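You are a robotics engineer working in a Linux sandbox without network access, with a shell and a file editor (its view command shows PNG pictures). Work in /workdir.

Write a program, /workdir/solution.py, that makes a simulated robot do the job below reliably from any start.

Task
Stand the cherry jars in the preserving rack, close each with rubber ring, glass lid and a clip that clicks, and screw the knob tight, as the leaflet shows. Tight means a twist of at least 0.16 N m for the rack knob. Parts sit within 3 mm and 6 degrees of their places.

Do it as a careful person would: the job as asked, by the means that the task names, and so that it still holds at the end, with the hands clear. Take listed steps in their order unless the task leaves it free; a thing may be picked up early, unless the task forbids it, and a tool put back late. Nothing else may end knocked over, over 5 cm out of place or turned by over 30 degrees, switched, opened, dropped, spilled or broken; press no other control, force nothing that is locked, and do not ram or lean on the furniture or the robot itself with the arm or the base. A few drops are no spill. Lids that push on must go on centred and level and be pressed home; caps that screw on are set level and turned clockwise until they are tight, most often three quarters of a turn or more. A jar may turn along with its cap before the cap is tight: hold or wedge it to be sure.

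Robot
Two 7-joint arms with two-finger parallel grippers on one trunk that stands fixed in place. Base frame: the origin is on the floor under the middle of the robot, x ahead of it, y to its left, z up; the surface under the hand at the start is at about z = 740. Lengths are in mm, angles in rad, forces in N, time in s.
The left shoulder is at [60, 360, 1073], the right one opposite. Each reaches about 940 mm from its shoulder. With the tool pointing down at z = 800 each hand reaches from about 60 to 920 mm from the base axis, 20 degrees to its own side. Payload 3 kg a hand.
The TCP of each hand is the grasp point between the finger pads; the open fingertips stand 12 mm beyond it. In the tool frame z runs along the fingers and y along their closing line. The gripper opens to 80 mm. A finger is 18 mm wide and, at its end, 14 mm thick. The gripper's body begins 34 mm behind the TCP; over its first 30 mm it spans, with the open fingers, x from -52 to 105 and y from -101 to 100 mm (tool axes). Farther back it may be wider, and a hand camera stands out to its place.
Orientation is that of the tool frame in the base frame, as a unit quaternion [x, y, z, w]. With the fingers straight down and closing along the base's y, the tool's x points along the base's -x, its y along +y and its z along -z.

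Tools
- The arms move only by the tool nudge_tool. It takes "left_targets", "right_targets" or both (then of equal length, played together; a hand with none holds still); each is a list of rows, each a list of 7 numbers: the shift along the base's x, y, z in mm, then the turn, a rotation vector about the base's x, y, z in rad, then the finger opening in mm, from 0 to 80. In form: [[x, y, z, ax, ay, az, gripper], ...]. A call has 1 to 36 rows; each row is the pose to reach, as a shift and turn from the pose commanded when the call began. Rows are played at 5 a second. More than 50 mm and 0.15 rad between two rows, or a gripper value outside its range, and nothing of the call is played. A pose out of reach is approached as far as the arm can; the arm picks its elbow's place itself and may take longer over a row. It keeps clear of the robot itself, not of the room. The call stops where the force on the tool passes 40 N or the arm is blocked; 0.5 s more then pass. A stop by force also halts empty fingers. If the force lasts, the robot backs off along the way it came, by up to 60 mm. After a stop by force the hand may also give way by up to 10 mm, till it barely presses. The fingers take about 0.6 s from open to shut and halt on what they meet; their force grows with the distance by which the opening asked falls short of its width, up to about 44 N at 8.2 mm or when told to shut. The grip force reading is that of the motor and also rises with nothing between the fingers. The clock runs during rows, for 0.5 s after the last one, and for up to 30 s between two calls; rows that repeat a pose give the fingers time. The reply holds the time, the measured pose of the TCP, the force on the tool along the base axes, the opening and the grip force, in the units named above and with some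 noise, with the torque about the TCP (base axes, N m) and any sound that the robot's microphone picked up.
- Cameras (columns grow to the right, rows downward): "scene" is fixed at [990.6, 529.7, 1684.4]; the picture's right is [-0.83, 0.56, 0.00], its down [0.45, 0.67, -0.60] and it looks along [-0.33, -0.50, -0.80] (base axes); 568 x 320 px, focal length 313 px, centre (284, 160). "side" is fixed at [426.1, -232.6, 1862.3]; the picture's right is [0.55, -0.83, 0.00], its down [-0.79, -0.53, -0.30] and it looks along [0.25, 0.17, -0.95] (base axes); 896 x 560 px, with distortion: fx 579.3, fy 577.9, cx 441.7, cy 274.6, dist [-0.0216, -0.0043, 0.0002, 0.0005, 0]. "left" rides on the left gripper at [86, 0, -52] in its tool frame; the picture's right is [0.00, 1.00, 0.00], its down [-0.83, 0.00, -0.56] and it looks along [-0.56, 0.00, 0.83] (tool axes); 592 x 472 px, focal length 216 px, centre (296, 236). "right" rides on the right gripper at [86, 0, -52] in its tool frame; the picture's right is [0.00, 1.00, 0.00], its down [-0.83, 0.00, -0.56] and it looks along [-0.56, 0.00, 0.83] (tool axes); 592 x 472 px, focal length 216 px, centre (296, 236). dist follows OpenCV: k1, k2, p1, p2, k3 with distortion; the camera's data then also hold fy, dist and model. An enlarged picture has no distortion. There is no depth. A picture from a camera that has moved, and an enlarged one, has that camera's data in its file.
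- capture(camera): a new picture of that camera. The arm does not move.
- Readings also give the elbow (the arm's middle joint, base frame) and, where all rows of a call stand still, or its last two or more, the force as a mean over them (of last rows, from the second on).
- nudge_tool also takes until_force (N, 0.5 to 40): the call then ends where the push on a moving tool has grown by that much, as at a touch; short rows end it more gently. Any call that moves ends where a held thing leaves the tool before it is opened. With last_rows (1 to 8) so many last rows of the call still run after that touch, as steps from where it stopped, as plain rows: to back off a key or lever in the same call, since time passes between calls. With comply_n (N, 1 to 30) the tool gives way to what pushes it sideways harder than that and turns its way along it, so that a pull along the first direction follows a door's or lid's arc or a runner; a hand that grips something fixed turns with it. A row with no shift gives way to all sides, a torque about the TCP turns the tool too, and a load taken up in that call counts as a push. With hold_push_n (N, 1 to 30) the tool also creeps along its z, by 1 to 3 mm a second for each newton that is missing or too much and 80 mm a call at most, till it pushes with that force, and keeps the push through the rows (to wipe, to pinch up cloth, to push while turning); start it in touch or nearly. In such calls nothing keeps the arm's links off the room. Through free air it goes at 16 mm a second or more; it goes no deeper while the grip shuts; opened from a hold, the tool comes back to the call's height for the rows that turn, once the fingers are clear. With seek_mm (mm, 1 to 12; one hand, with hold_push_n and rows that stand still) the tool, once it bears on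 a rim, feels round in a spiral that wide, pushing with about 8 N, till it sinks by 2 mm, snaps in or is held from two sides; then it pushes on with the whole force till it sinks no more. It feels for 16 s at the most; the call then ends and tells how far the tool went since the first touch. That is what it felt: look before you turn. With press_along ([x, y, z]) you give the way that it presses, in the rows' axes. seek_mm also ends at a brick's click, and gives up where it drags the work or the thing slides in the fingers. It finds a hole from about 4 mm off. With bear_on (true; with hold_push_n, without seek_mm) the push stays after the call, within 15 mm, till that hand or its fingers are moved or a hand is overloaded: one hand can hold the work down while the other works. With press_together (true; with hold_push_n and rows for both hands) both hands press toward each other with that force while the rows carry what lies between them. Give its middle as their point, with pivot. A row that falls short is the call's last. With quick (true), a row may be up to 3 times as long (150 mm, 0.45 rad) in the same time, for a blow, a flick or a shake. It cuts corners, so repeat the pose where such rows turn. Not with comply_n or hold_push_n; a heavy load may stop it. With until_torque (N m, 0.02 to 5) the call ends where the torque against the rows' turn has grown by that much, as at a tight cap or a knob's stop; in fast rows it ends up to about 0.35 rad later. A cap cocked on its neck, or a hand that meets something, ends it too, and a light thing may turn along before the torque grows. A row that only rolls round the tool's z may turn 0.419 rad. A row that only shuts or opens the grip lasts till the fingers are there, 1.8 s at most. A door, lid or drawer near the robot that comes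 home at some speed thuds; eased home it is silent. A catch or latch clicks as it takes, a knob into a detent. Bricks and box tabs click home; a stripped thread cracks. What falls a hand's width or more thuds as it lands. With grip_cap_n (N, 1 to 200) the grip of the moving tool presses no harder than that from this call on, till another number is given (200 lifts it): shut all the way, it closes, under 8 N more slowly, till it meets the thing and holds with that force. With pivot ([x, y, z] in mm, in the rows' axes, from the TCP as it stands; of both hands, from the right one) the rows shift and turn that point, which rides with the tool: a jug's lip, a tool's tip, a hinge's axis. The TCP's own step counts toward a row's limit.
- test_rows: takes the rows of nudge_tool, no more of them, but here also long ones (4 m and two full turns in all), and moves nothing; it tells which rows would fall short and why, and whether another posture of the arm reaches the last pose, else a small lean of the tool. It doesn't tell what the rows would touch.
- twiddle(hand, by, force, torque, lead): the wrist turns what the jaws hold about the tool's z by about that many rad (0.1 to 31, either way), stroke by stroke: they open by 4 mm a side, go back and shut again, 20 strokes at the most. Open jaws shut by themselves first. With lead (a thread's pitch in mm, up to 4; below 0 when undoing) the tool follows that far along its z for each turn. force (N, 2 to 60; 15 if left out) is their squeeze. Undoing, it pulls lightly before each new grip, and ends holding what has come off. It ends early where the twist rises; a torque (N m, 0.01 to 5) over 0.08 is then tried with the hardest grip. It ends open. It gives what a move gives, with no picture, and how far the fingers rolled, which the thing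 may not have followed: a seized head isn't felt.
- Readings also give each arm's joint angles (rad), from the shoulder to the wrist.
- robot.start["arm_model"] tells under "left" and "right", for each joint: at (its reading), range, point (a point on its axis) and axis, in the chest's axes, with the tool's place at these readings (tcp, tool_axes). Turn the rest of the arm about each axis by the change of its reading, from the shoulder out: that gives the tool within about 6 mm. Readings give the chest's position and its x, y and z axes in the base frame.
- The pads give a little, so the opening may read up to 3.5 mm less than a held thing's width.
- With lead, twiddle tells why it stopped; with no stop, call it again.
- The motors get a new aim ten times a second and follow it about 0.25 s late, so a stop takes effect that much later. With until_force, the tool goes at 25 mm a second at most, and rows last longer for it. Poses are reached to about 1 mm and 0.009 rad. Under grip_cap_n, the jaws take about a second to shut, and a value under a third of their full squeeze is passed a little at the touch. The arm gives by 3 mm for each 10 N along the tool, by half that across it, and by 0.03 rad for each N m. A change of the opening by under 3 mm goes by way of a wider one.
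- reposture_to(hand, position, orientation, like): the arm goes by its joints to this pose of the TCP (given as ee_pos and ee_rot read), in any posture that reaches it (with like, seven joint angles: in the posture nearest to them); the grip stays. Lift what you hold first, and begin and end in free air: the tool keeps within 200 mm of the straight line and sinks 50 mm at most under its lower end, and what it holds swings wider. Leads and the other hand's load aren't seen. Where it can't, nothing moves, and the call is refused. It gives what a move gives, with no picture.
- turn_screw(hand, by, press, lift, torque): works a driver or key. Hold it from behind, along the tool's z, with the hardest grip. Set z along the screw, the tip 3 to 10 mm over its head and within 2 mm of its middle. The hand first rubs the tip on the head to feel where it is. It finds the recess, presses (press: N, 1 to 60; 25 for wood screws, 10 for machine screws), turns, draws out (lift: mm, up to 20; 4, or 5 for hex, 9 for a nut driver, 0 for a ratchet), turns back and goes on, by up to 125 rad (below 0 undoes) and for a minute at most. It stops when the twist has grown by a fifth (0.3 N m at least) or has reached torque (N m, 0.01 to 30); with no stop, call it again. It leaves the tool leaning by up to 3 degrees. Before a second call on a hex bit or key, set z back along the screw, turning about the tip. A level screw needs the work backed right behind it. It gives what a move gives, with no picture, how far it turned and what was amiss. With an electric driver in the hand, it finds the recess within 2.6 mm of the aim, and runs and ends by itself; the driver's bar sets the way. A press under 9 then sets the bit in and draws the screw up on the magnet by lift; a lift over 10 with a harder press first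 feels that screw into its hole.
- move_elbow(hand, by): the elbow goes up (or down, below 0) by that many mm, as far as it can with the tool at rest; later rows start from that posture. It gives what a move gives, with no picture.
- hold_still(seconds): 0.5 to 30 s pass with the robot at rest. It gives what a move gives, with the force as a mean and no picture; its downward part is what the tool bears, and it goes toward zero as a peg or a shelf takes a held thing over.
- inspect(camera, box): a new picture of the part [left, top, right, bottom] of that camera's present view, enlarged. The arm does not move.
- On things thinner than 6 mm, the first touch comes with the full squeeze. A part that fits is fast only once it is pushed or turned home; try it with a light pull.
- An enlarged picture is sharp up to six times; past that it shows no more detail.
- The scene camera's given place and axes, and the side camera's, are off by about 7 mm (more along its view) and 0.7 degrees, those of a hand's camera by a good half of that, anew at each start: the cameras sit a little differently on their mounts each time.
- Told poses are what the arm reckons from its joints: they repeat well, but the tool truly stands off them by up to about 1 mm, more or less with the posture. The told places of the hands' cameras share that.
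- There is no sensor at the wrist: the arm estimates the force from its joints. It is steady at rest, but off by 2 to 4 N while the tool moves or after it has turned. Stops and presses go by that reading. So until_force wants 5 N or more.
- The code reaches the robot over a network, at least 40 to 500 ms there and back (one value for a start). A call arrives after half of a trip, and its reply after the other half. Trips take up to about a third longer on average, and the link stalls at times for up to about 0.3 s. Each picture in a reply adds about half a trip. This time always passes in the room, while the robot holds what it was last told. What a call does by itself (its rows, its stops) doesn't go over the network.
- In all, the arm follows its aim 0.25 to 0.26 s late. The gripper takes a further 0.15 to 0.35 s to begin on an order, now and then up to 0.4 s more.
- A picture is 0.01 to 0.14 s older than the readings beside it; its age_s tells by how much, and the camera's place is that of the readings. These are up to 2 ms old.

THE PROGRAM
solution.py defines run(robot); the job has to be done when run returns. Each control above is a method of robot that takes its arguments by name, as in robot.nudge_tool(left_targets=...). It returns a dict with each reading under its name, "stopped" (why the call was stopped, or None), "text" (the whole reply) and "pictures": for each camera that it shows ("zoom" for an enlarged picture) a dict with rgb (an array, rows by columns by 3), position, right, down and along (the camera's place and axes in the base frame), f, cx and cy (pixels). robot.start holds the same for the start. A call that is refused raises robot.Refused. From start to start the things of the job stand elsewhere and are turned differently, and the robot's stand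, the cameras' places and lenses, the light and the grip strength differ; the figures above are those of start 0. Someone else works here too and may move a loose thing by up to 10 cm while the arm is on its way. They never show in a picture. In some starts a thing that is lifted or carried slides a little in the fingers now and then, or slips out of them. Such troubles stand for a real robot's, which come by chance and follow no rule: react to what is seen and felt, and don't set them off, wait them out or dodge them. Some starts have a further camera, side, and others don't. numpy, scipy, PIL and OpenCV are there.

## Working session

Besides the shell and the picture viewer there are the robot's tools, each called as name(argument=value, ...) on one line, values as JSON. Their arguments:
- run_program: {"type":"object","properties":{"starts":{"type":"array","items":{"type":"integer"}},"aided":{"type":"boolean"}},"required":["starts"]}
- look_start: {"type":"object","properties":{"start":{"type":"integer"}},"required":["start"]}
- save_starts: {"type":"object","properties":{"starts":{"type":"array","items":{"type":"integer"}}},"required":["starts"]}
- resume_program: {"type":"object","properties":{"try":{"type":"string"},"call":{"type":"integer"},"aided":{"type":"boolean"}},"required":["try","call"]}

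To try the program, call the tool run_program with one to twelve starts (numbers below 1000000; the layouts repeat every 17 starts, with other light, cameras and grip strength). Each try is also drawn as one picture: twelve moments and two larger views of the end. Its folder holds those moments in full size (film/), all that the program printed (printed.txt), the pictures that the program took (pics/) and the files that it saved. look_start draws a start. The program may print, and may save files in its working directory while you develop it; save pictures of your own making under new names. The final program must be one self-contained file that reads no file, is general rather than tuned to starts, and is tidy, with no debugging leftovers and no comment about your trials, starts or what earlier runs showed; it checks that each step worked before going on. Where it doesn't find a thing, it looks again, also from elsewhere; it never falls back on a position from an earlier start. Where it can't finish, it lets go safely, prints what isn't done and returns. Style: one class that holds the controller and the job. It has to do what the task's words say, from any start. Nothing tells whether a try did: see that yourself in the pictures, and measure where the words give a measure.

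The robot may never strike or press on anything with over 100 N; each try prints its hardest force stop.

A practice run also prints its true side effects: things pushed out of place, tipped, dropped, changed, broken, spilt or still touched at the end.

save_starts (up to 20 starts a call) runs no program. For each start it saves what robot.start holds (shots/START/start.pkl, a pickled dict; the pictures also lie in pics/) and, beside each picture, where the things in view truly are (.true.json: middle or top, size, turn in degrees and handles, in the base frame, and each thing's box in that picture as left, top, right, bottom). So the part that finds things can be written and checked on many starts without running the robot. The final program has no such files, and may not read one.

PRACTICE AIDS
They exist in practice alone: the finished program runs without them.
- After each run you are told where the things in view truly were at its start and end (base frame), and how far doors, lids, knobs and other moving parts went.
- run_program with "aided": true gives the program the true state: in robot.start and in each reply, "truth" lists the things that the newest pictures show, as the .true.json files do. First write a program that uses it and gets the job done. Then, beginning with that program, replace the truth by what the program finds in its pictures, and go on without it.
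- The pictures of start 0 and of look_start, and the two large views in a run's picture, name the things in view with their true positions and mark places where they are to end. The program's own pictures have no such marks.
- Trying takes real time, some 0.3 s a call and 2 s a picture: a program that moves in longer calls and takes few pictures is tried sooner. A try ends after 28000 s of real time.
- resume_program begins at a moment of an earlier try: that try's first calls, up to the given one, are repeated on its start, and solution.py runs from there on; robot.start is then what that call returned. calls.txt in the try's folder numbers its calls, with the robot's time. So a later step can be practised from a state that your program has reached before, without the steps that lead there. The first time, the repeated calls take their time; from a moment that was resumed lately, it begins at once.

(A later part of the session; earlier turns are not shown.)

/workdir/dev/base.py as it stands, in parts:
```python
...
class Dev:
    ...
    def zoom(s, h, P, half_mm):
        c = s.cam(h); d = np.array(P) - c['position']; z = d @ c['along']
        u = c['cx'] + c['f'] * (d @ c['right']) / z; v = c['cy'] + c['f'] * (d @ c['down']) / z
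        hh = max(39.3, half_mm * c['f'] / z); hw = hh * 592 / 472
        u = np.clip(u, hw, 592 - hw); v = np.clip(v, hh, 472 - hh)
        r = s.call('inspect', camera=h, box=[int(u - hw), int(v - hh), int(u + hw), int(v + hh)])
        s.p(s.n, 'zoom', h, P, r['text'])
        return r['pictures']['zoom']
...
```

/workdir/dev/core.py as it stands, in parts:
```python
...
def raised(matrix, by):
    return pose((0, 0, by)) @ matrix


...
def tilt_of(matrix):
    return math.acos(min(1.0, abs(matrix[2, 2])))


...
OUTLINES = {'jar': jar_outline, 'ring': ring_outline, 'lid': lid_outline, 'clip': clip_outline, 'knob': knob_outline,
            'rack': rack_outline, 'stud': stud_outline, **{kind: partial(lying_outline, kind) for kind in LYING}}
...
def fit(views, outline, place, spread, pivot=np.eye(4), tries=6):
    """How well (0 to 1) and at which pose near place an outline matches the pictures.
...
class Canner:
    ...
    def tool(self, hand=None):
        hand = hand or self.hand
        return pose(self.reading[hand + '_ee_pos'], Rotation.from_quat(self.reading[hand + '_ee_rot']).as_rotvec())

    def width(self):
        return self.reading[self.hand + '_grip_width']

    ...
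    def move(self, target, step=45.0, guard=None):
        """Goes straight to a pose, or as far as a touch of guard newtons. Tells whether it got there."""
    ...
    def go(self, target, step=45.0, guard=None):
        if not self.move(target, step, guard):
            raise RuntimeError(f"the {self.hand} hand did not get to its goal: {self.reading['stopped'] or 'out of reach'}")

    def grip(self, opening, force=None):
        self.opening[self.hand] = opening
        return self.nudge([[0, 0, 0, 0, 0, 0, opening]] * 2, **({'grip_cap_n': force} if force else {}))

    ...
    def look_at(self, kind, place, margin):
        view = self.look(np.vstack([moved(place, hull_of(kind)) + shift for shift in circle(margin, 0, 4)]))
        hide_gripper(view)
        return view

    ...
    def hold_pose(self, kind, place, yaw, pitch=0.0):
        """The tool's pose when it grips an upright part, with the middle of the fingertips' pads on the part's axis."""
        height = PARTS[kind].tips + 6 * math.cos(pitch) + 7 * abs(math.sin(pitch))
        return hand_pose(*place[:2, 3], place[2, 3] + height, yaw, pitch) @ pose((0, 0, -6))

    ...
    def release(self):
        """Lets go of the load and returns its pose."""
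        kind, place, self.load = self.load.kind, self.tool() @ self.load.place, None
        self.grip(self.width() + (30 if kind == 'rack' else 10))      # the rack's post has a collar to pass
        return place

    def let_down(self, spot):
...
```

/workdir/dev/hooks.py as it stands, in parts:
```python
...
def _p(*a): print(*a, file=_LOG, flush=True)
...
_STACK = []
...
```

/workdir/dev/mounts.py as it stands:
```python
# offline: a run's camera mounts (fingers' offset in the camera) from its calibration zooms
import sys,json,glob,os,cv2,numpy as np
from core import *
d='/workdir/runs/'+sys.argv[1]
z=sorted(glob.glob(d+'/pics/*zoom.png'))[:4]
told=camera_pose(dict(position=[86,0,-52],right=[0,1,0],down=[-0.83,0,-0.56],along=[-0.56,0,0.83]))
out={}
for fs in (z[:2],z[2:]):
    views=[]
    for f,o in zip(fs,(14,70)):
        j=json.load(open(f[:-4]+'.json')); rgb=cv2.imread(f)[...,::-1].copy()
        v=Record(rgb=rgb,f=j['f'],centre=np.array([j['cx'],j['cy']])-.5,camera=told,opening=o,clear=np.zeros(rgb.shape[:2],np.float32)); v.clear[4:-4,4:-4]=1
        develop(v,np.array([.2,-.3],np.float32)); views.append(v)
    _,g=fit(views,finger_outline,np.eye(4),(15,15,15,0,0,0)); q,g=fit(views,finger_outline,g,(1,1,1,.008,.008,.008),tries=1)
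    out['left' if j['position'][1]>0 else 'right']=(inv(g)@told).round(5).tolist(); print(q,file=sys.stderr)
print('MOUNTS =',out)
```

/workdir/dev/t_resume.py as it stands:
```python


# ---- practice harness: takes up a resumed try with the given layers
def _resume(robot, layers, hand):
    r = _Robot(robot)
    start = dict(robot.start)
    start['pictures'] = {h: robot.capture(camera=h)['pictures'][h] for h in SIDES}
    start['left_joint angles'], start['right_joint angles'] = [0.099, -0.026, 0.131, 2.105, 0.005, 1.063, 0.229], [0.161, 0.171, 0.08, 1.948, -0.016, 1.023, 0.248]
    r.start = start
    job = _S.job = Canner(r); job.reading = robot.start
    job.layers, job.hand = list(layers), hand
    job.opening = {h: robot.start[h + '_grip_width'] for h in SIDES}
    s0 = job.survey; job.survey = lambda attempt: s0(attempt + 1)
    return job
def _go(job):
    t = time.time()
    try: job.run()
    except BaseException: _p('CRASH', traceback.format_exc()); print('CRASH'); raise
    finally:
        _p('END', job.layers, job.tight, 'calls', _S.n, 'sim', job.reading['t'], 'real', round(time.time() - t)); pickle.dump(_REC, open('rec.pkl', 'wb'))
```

```bash
cd /workdir/dev; python3 - <<'E'
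s=open('job.py').read()
old="""        self.grip(self.width() + (30 if kind == 'rack' else 10))      # the rack's post has a collar to pass
        return place
"""
new="""        opening = self.width() + {'rack': 30, 'jar': 14}.get(kind, 10)      # the post's collar and the jar's flange must pass
        if kind == 'jar':             # a flange that has slid onto the pads clings to one of them unless they sink away
            self.opening[self.hand] = opening
            self.move(raised(self.aim[self.hand], -3.5))
        self.grip(opening)
        return place
"""
assert old in s
open('job.py','w').write(s.replace(old,new))
E
cat head.py job.py > core.py
(cat core.py hooks.py t_resume.py; python3 mounts.py 030_start105; cat <<'E'
def run(robot):
    job = _resume(robot, [0, 0, 0, 0], 'left'); job.mount = {h: np.array(m) for h, m in MOUNTS.items()}
    job.opening['left'] = 0
    jar = job.tool() @ inv(job.hold_pose('jar', np.eye(4), 0))
    job.load = Record(kind='jar', place=inv(job.tool()) @ jar)
    def see():
        v = job.look_at('jar', jar, 14); q, P = fit([v], OUTLINES['jar'], jar, (6, 6, 8, .05, .05, 0)); _p('in tool', (inv(v.tool) @ P)[:3, 3], 'tilt', np.degrees(tilt_of(P)))
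    _STACK.append('x'); see()
    job.release(); see()
    job.go(raised(job.aim['left'], 20)); see()
    job.go(raised(job.aim['left'], 40)); see()
E
) > ../solution.py; python3 -c "import ast;ast.parse(open('/workdir/solution.py').read())"
```

```text
0.8516193482495734
0.7128122467981156
```

resume_program(try="030_start105", call=41)

```text
start 105: the program ran to its end; ended at 121 s after 10 calls; force stops 0; side effects: pj jar3 is still touched; picture: runs/032_start105/film.png
truly, at the start (base frame, mm): preserving rack middle [581.0, 3.0, 813.0], turned -93.0 degrees; small cherry jar middle [527.0, 185.0, 780.0], turned 39.0 degrees; rubber jar ring middle [424.0, -135.0, 757.0], turned -10.0 degrees; glass jar lid middle [574.0, -285.0, 746.0], turned 85.0 degrees; small cherry jar middle [679.0, 221.0, 780.0], turned -164.0 degrees; rubber jar ring middle [423.0, -209.0, 757.0], turned 10.0 degrees; glass jar lid middle [754.0, -146.0, 746.0], turned -10.0 degrees; small cherry jar middle [741.0, 26.0, 780.0], turned 60.0 degrees; rubber jar ring middle [423.0, -284.0, 757.0], turned 5.0 degrees; glass jar lid middle [519.0, -444.0, 746.0], turned -27.0 degrees; small cherry jar middle [411.0, 501.0, 780.0], turned 56.0 degrees; rubber jar ring middle [422.0, -360.0, 757.0], turned -15.0 degrees; glass jar lid middle [716.0, -260.0, 746.0], turned -38.0 degrees; spring clip middle [386.0, 20.0, 761.0], turned -92.0 degrees; spring clip middle [447.0, 185.0, 761.0], turned -101.0 degrees; spring clip middle [702.0, 383.0, 761.0], turned -18.0 degrees
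truly, at the end (base frame, mm): preserving rack middle [581.0, 4.0, 813.0], turned -93.0 degrees; small cherry jar middle [527.0, 185.0, 780.0], turned 39.0 degrees; rubber jar ring middle [424.0, -135.0, 757.0], turned -10.0 degrees; glass jar lid middle [574.0, -285.0, 746.0], turned 85.0 degrees; small cherry jar middle [679.0, 221.0, 780.0], turned -164.0 degrees; rubber jar ring middle [423.0, -209.0, 757.0], turned 10.0 degrees; glass jar lid middle [754.0, -146.0, 746.0], turned -10.0 degrees; small cherry jar middle [741.0, 26.0, 780.0], turned 60.0 degrees; rubber jar ring middle [423.0, -284.0, 757.0], turned 5.0 degrees; glass jar lid middle [519.0, -444.0, 746.0], turned -27.0 degrees; small cherry jar middle [630.0, 53.0, 841.0], turned 31.0 degrees; rubber jar ring middle [422.0, -360.0, 757.0], turned -15.0 degrees; glass jar lid middle [716.0, -260.0, 746.0], turned -38.0 degrees; spring clip middle [386.0, 20.0, 761.0], turned -92.0 degrees; spring clip middle [447.0, 185.0, 761.0], turned -101.0 degrees; spring clip middle [702.0, 383.0, 761.0], turned -18.0 degrees
```

```bash
cd /workdir; cp dev/core_v9.py solution.py; cat runs/032_start105/log.txt; ls runs/032_start105/pics; python3 - <<'E'
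import cv2,glob,numpy as np
fs=sorted(glob.glob('/workdir/runs/032_start105/pics/*zoom.png'))
ims=[cv2.resize(cv2.imread(f),(592,472)) for f in fs]
cv2.imwrite('/tmp/m.png',np.vstack([np.hstack(ims[:2]),np.hstack(ims[2:4])]))
E
```

```text
  fit x jar_outline [1] q0.54 [628.6  46.4 744.2] y-3.8 t0.4 d [ 0.28 -0.25 -5.89] [-0.31  0.18 -0.  ]
in tool [-0.28 -0.25 60.59] tilt 0.36194647558740206
    2 nudge 112.3 l [628.5, 44.8, 804.0] F [-1.2, -2.0, 1.8] w 64.3 0.1 J0.4 
    3 nudge 113.4 l [628.4, 45.0, 804.0] F [-2.6, -2.8, 3.1] w 64.3 0.2 J0.4 
  fit x jar_outline [4] q0.55 [627.9  46.6 745.7] y-3.8 t4.8 d [-0.41 -0.17 -4.4 ] [-4.74  0.58  0.  ]
in tool [ 0.21  1.45 58.31] tilt 4.779595058811426
    5 nudge 117.1 l [628.4, 47.1, 820.1] F [-0.1, -0.3, -2.4] w 64.9 0.1 J0.4 
  fit x jar_outline [6] q0.53 [628.8  52.8 760. ] y-3.8 t1.0 d [0.14 6.16 9.91] [-0.91  0.31  0.  ]
in tool [-0.21  6.03 60.34] tilt 0.9629590679269033
    7 nudge 121.0 l [628.1, 46.2, 860.4] F [0.6, -0.4, -3.8] w 64.9 0.0 J0.4 
  fit x jar_outline [8] q0.26 [627.8  52.9 748.2] y-3.8 t1.7 d [-0.88  6.18 -1.88] [ 0.84  1.49 -0.  ]
in tool [  0.74   6.3  112.05] tilt 1.7062822783561988
056_left.json
056_left.png
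057_right.json
057_right.png
058_zoom.json
058_zoom.png
062_zoom.json
062_zoom.png
064_zoom.json
064_zoom.png
067_zoom.json
067_zoom.png
```

View /tmp/m.png

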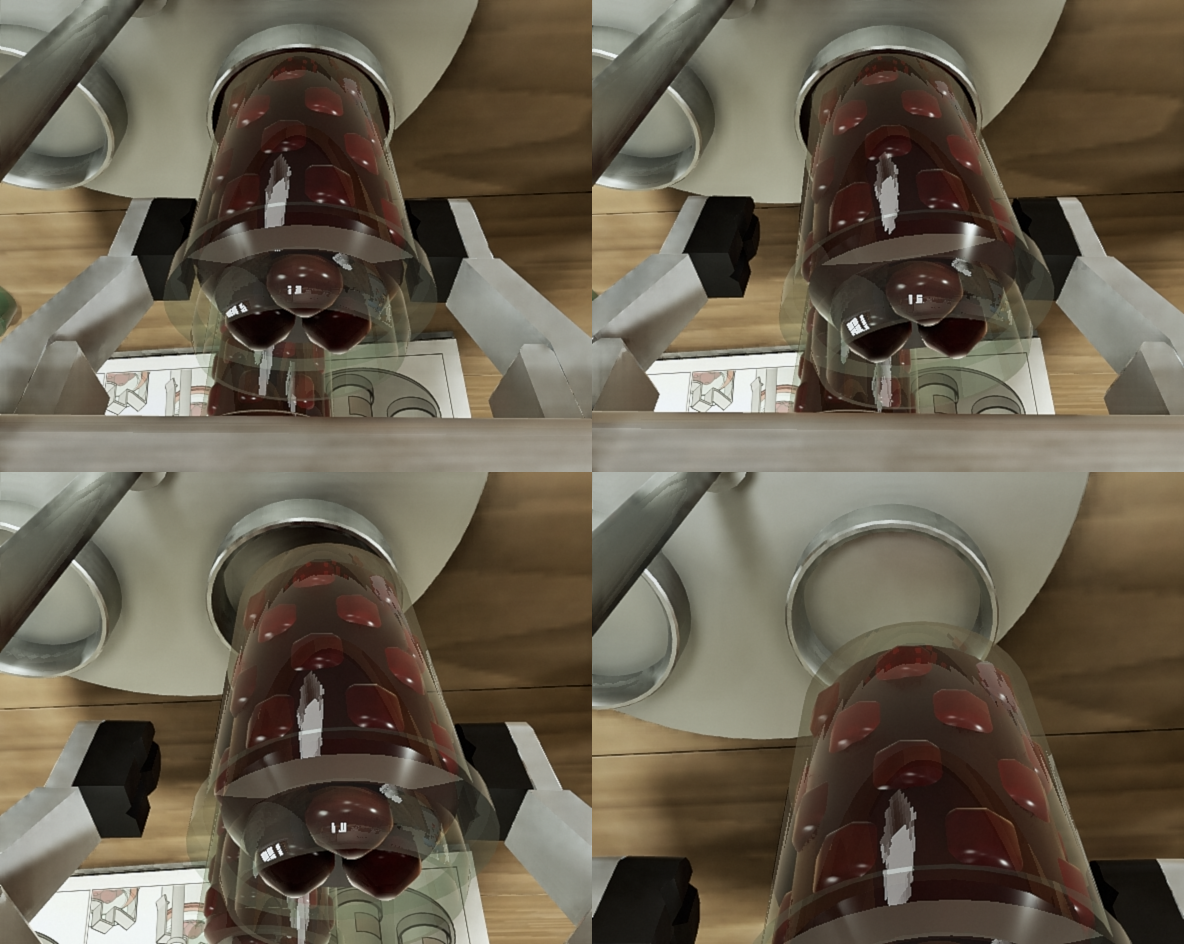

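```bash
cd /workdir/dev; cp job.py job_sink.py; python3 mounts.py 030_start105 > /tmp/mounts105.py 2>/dev/null
cat > /tmp/pre.py <<'E'
def _prep(robot):
    job = _resume(robot, [0, 0, 0, 0], 'left'); job.mount = {h: np.array(m) for h, m in MOUNTS.items()}
    job.opening['left'] = 0
    jar = job.tool() @ inv(job.hold_pose('jar', np.eye(4), 0))
    job.load = Record(kind='jar', place=inv(job.tool()) @ jar)
    def see():
        v = job.look_at('jar', jar, 14); q, P = fit([v], OUTLINES['jar'], jar, (6, 6, 8, .05, .05, 0)); _p('in tool', (inv(v.tool) @ P)[:3, 3], 'tilt', np.degrees(tilt_of(P)))
    _STACK.append('x')
    return job, see
E
(cat core_v9.py hooks.py t_resume.py /tmp/mounts105.py /tmp/pre.py; cat <<'E'
def run(robot):
    job, see = _prep(robot)
    job.grip(job.width() + 10); see()
    base = job.aim['left']
    for d in (4, 7, 10):
        job.move(raised(base, -d)); see()
    job.go(raised(base, 20)); see()
    job.go(raised(base, 60)); see()
E
) > ../solution.py
```

```text
(no output)
```

resume_program(try="030_start105", call=41)

```text
start 105: the program ran to its end; ended at 132 s after 14 calls; force stops 1, the hardest at 40 N; side effects: none; picture: runs/033_start105/film.png
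truly, at the start (base frame, mm): preserving rack middle [581.0, 3.0, 813.0], turned -93.0 degrees; small cherry jar middle [527.0, 185.0, 780.0], turned 39.0 degrees; rubber jar ring middle [424.0, -135.0, 757.0], turned -10.0 degrees; glass jar lid middle [574.0, -285.0, 746.0], turned 85.0 degrees; small cherry jar middle [679.0, 221.0, 780.0], turned -164.0 degrees; rubber jar ring middle [423.0, -209.0, 757.0], turned 10.0 degrees; glass jar lid middle [754.0, -146.0, 746.0], turned -10.0 degrees; small cherry jar middle [741.0, 26.0, 780.0], turned 60.0 degrees; rubber jar ring middle [423.0, -284.0, 757.0], turned 5.0 degrees; glass jar lid middle [519.0, -444.0, 746.0], turned -27.0 degrees; small cherry jar middle [411.0, 501.0, 780.0], turned 56.0 degrees; rubber jar ring middle [422.0, -360.0, 757.0], turned -15.0 degrees; glass jar lid middle [716.0, -260.0, 746.0], turned -38.0 degrees; spring clip middle [386.0, 20.0, 761.0], turned -92.0 degrees; spring clip middle [447.0, 185.0, 761.0], turned -101.0 degrees; spring clip middle [702.0, 383.0, 761.0], turned -18.0 degrees
truly, at the end (base frame, mm): preserving rack middle [581.0, 3.0, 813.0], turned -93.0 degrees; small cherry jar middle [527.0, 185.0, 780.0], turned 39.0 degrees; rubber jar ring middle [424.0, -135.0, 757.0], turned -10.0 degrees; glass jar lid middle [574.0, -285.0, 746.0], turned 85.0 degrees; small cherry jar middle [679.0, 221.0, 780.0], turned -164.0 degrees; rubber jar ring middle [423.0, -209.0, 757.0], turned 10.0 degrees; glass jar lid middle [754.0, -146.0, 746.0], turned -10.0 degrees; small cherry jar middle [741.0, 26.0, 780.0], turned 60.0 degrees; rubber jar ring middle [423.0, -284.0, 757.0], turned 5.0 degrees; glass jar lid middle [519.0, -444.0, 746.0], turned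 -27.0 degrees; small cherry jar middle [629.0, 47.0, 784.0], turned 30.0 degrees; rubber jar ring middle [422.0, -360.0, 757.0], turned -15.0 degrees; glass jar lid middle [716.0, -260.0, 746.0], turned -38.0 degrees; spring clip middle [386.0, 20.0, 761.0], turned -92.0 degrees; spring clip middle [447.0, 185.0, 761.0], turned -101.0 degrees; spring clip middle [702.0, 383.0, 761.0], turned -18.0 degrees
```

```bash
cd /workdir; cp dev/core_v9.py solution.py; cat runs/033_start105/log.txt
```

```text
    1 nudge 109.8 l [628.3, 45.6, 804.3] F [-1.5, -1.1, -0.7] w 60.5 0.1 J0.4 
  fit x jar_outline [2] q0.54 [628.3  47.1 745.3] y-3.8 t3.3 d [-0.02  0.36 -4.82] [-3.26  0.42  0.  ]
in tool [-0.12  1.33 59.25] tilt 3.284878316409817
    3 nudge 114.4 l [629.1, 45.9, 804.1] F [-5.0, -2.2, 5.9] w 60.5 0.0 J0.4 
  fit x jar_outline [4] q0.54 [628.4  46.7 745.5] y-3.8 t4.0 d [ 0.08 -0.01 -4.55] [-3.94  0.75  0.  ]
in tool [ 0.51  0.25 58.64] tilt 4.008493793825971
    5 nudge 118.7 l [629.3, 46.0, 803.9] F [-4.7, -0.3, 13.4] w 60.9 0.0 J0.4 
  fit x jar_outline [6] q0.53 [628.4  46.5 745.5] y-3.8 t4.0 d [ 0.16 -0.18 -4.65] [-3.96  0.65  0.  ]
in tool [ 0.45 -0.01 58.49] tilt 4.010250122187156
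    7 nudge 123.3 l [628.1, 48.6, 791.0] F [2.2, 1.3, 0.8] w 60.9 0.0 J0.4 stopped in row 2 (left hand): the force on the tool passed its limit at 40 N (the readings are from after the stop); the commanded pose is now the measured one
  fit x jar_outline [8] q0.46 [630.6  45.7 744.2] y-3.8 t1.4 d [ 2.33 -0.8  -5.92] [-0.71 -1.23  0.  ]
in tool [-2.91 -2.87 46.81] tilt 1.4192650549088377
    9 nudge 127.4 l [627.2, 46.5, 824.3] F [0.4, 0.8, -1.4] w 60.9 0.1 J0.4 
  fit x jar_outline [10] q0.56 [627.5  47.1 744. ] y-3.8 t0.4 d [-0.83  0.31 -6.11] [ 0.08  0.44 -0.  ]
in tool [-0.17  0.37 80.72] tilt 0.4474277700708888
    11 nudge 131.0 l [628.0, 46.4, 864.3] F [1.0, -0.9, -2.8] w 60.9 0.0 J0.4 
  fit x jar_outline [12] q0.60 [627.   47.2 744. ] y-3.8 t0.7 d [-1.36  0.39 -6.13] [0.13 0.72 0.  ]
in tool [  0.84   0.9  120.24] tilt 0.7271406968915833
```

```bash
cd /workdir/dev
(cat core_v9.py hooks.py t_resume.py /tmp/mounts105.py /tmp/pre.py; cat <<'E'
def run(robot):
    job, see = _prep(robot)
    base = job.aim['left']
    job.grip(job.width() + 10); see()
    job.grip(0, 200); see()
    job.grip(61); see()
    job.grip(70); see()
    job.grip(80); see()
    job.grip(70); see()
    job.go(raised(base, 20)); see()
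    job.go(raised(base, 60)); see()
E
) > ../solution.py
```

```text
(no output)
```

resume_program(try="030_start105", call=41)

```text
start 105: the program ran to its end; ended at 138 s after 18 calls; force stops 0; side effects: none; picture: runs/034_start105/film.png
truly, at the start (base frame, mm): preserving rack middle [581.0, 3.0, 813.0], turned -93.0 degrees; small cherry jar middle [527.0, 185.0, 780.0], turned 39.0 degrees; rubber jar ring middle [424.0, -135.0, 757.0], turned -10.0 degrees; glass jar lid middle [574.0, -285.0, 746.0], turned 85.0 degrees; small cherry jar middle [679.0, 221.0, 780.0], turned -164.0 degrees; rubber jar ring middle [423.0, -209.0, 757.0], turned 10.0 degrees; glass jar lid middle [754.0, -146.0, 746.0], turned -10.0 degrees; small cherry jar middle [741.0, 26.0, 780.0], turned 60.0 degrees; rubber jar ring middle [423.0, -284.0, 757.0], turned 5.0 degrees; glass jar lid middle [519.0, -444.0, 746.0], turned -27.0 degrees; small cherry jar middle [411.0, 501.0, 780.0], turned 56.0 degrees; rubber jar ring middle [422.0, -360.0, 757.0], turned -15.0 degrees; glass jar lid middle [716.0, -260.0, 746.0], turned -38.0 degrees; spring clip middle [386.0, 20.0, 761.0], turned -92.0 degrees; spring clip middle [447.0, 185.0, 761.0], turned -101.0 degrees; spring clip middle [702.0, 383.0, 761.0], turned -18.0 degrees
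truly, at the end (base frame, mm): preserving rack middle [581.0, 4.0, 813.0], turned -93.0 degrees; small cherry jar middle [527.0, 185.0, 780.0], turned 39.0 degrees; rubber jar ring middle [424.0, -135.0, 757.0], turned -10.0 degrees; glass jar lid middle [574.0, -285.0, 746.0], turned 85.0 degrees; small cherry jar middle [679.0, 221.0, 780.0], turned -164.0 degrees; rubber jar ring middle [423.0, -209.0, 757.0], turned 10.0 degrees; glass jar lid middle [754.0, -146.0, 746.0], turned -10.0 degrees; small cherry jar middle [741.0, 26.0, 780.0], turned 60.0 degrees; rubber jar ring middle [423.0, -284.0, 757.0], turned 5.0 degrees; glass jar lid middle [519.0, -444.0, 746.0], turned -27.0 degrees; small cherry jar middle [630.0, 47.0, 784.0], turned 30.0 degrees; rubber jar ring middle [422.0, -360.0, 757.0], turned -15.0 degrees; glass jar lid middle [716.0, -260.0, 746.0], turned -38.0 degrees; spring clip middle [386.0, 20.0, 761.0], turned -92.0 degrees; spring clip middle [447.0, 185.0, 761.0], turned -101.0 degrees; spring clip middle [702.0, 383.0, 761.0], turned -18.0 degrees
```

```bash
cd /workdir; cp dev/core_v9.py solution.py; cat runs/034_start105/log.txt
```

```text
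    1 nudge 109.8 l [628.3, 45.6, 804.3] F [-1.5, -1.1, -0.7] w 60.5 0.1 J0.4 
  fit x jar_outline [2] q0.54 [628.3  47.1 745.3] y-3.8 t3.3 d [-0.02  0.36 -4.82] [-3.26  0.42  0.  ]
in tool [-0.12  1.33 59.25] tilt 3.284878316409817
    3 nudge 114.1 l [628.7, 46.9, 804.4] F [-0.8, -0.5, -1.9] w 51.0 23.8 J0.4 
  fit x jar_outline [4] q0.52 [628.6  46.2 744.1] y-3.8 t0.8 d [ 0.3  -0.48 -5.98] [-0.72  0.24 -0.  ]
in tool [-0.16 -0.94 60.28] tilt 0.759415270558579
    5 nudge 117.9 l [628.1, 45.5, 804.3] F [0.1, -3.0, -2.9] w 60.5 0.0 J0.4 
  fit x jar_outline [6] q0.52 [628.5  47.5 745. ] y-3.8 t2.8 d [ 0.17  0.83 -5.1 ] [-2.78  0.23  0.  ]
in tool [-0.31  1.84 59.42] tilt 2.785791323679362
    7 nudge 122.0 l [628.5, 46.0, 803.3] F [0.6, -1.4, -4.2] w 69.4 0.0 J0.4 
  fit x jar_outline [8] q0.41 [630.7  49.4 745.6] y-3.8 t4.9 d [ 2.22  2.85 -4.47] [-4.94  0.17 -0.  ]
in tool [-1.97  3.52 57.82] tilt 4.9442431105480855
    9 nudge 126.0 l [628.5, 45.7, 803.8] F [0.3, -0.9, -4.2] w 79.6 0.1 J0.4 
  fit x jar_outline [10] q0.35 [631.3  52.6 747. ] y-3.8 t4.7 d [ 2.62  6.04 -3.12] [-4.71  0.05 -0.  ]
in tool [-2.56  7.19 56.93] tilt 4.709622332012279
    11 nudge 129.9 l [628.4, 46.3, 803.6] F [0.1, -0.6, -3.8] w 69.4 0.1 J0.4 
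  fit x jar_outline [12] q0.56 [628.   47.5 746. ] y-3.8 t5.6 d [-0.32  0.77 -4.08] [-5.56  0.25 -0.  ]
in tool [ 0.6   1.02 57.48] tilt 5.567230349500268
    13 nudge 133.5 l [628.4, 45.4, 825.1] F [-0.6, -1.6, -0.2] w 70.0 0.7 J0.4 
  fit x jar_outline [14] q0.26 [627.5  46.4 750.2] y-3.8 t0.6 d [-0.83 -0.39  0.14] [-0.46  0.39  0.  ]
in tool [ 0.77  0.53 74.8 ] tilt 0.5988839595630426
    15 nudge 137.3 l [628.4, 47.1, 864.5] F [-1.2, 1.9, -1.1] w 69.7 0.1 J0.4 
  fit x jar_outline [16] q0.58 [627.8  47.6 744. ] y-3.8 t0.3 d [-0.54  0.82 -6.12] [0.17 0.27 0.  ]
in tool [  0.55  -0.31 120.7 ] tilt 0.32272931615032563
```

```bash
cd /workdir/dev; python3 - <<'E'
head=open('head.py').read(); v9=open('core_v9.py').read()
assert v9.startswith(head)
open('job.py','w').write(v9[len(head):])
E
cat head.py job.py > core.py; cmp core.py core_v9.py && cp core.py ../solution.py; cmp ../solution.py ../runs/030_start105/solution.py && echo same; ls ../runs | sed 's/.*start//' | sort -n | uniq | tr '\n' ' '
```

```text
same
0 1 2 3 5 6 8 9 10 11 13 14 15 16 17 18 19 20 21 22 23 24 25 26 27 28 29 30 31 32 33 34 35 36 37 38 39 40 41 42 43 44 45 46 47 48 49 50 51 52 53 54 55 56 57 58 59 60 61 62 63 64 65 66 67 68 69 70 71 72 73 74 75 76 77 78 79 80 81 82 83 84 85 86 87 88 89 90 91 92 93 94 95 96 97 98 99 100 101 102 103 104 105 107 109 111 113 115 116 119 120 136 137 153 154 171 
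```

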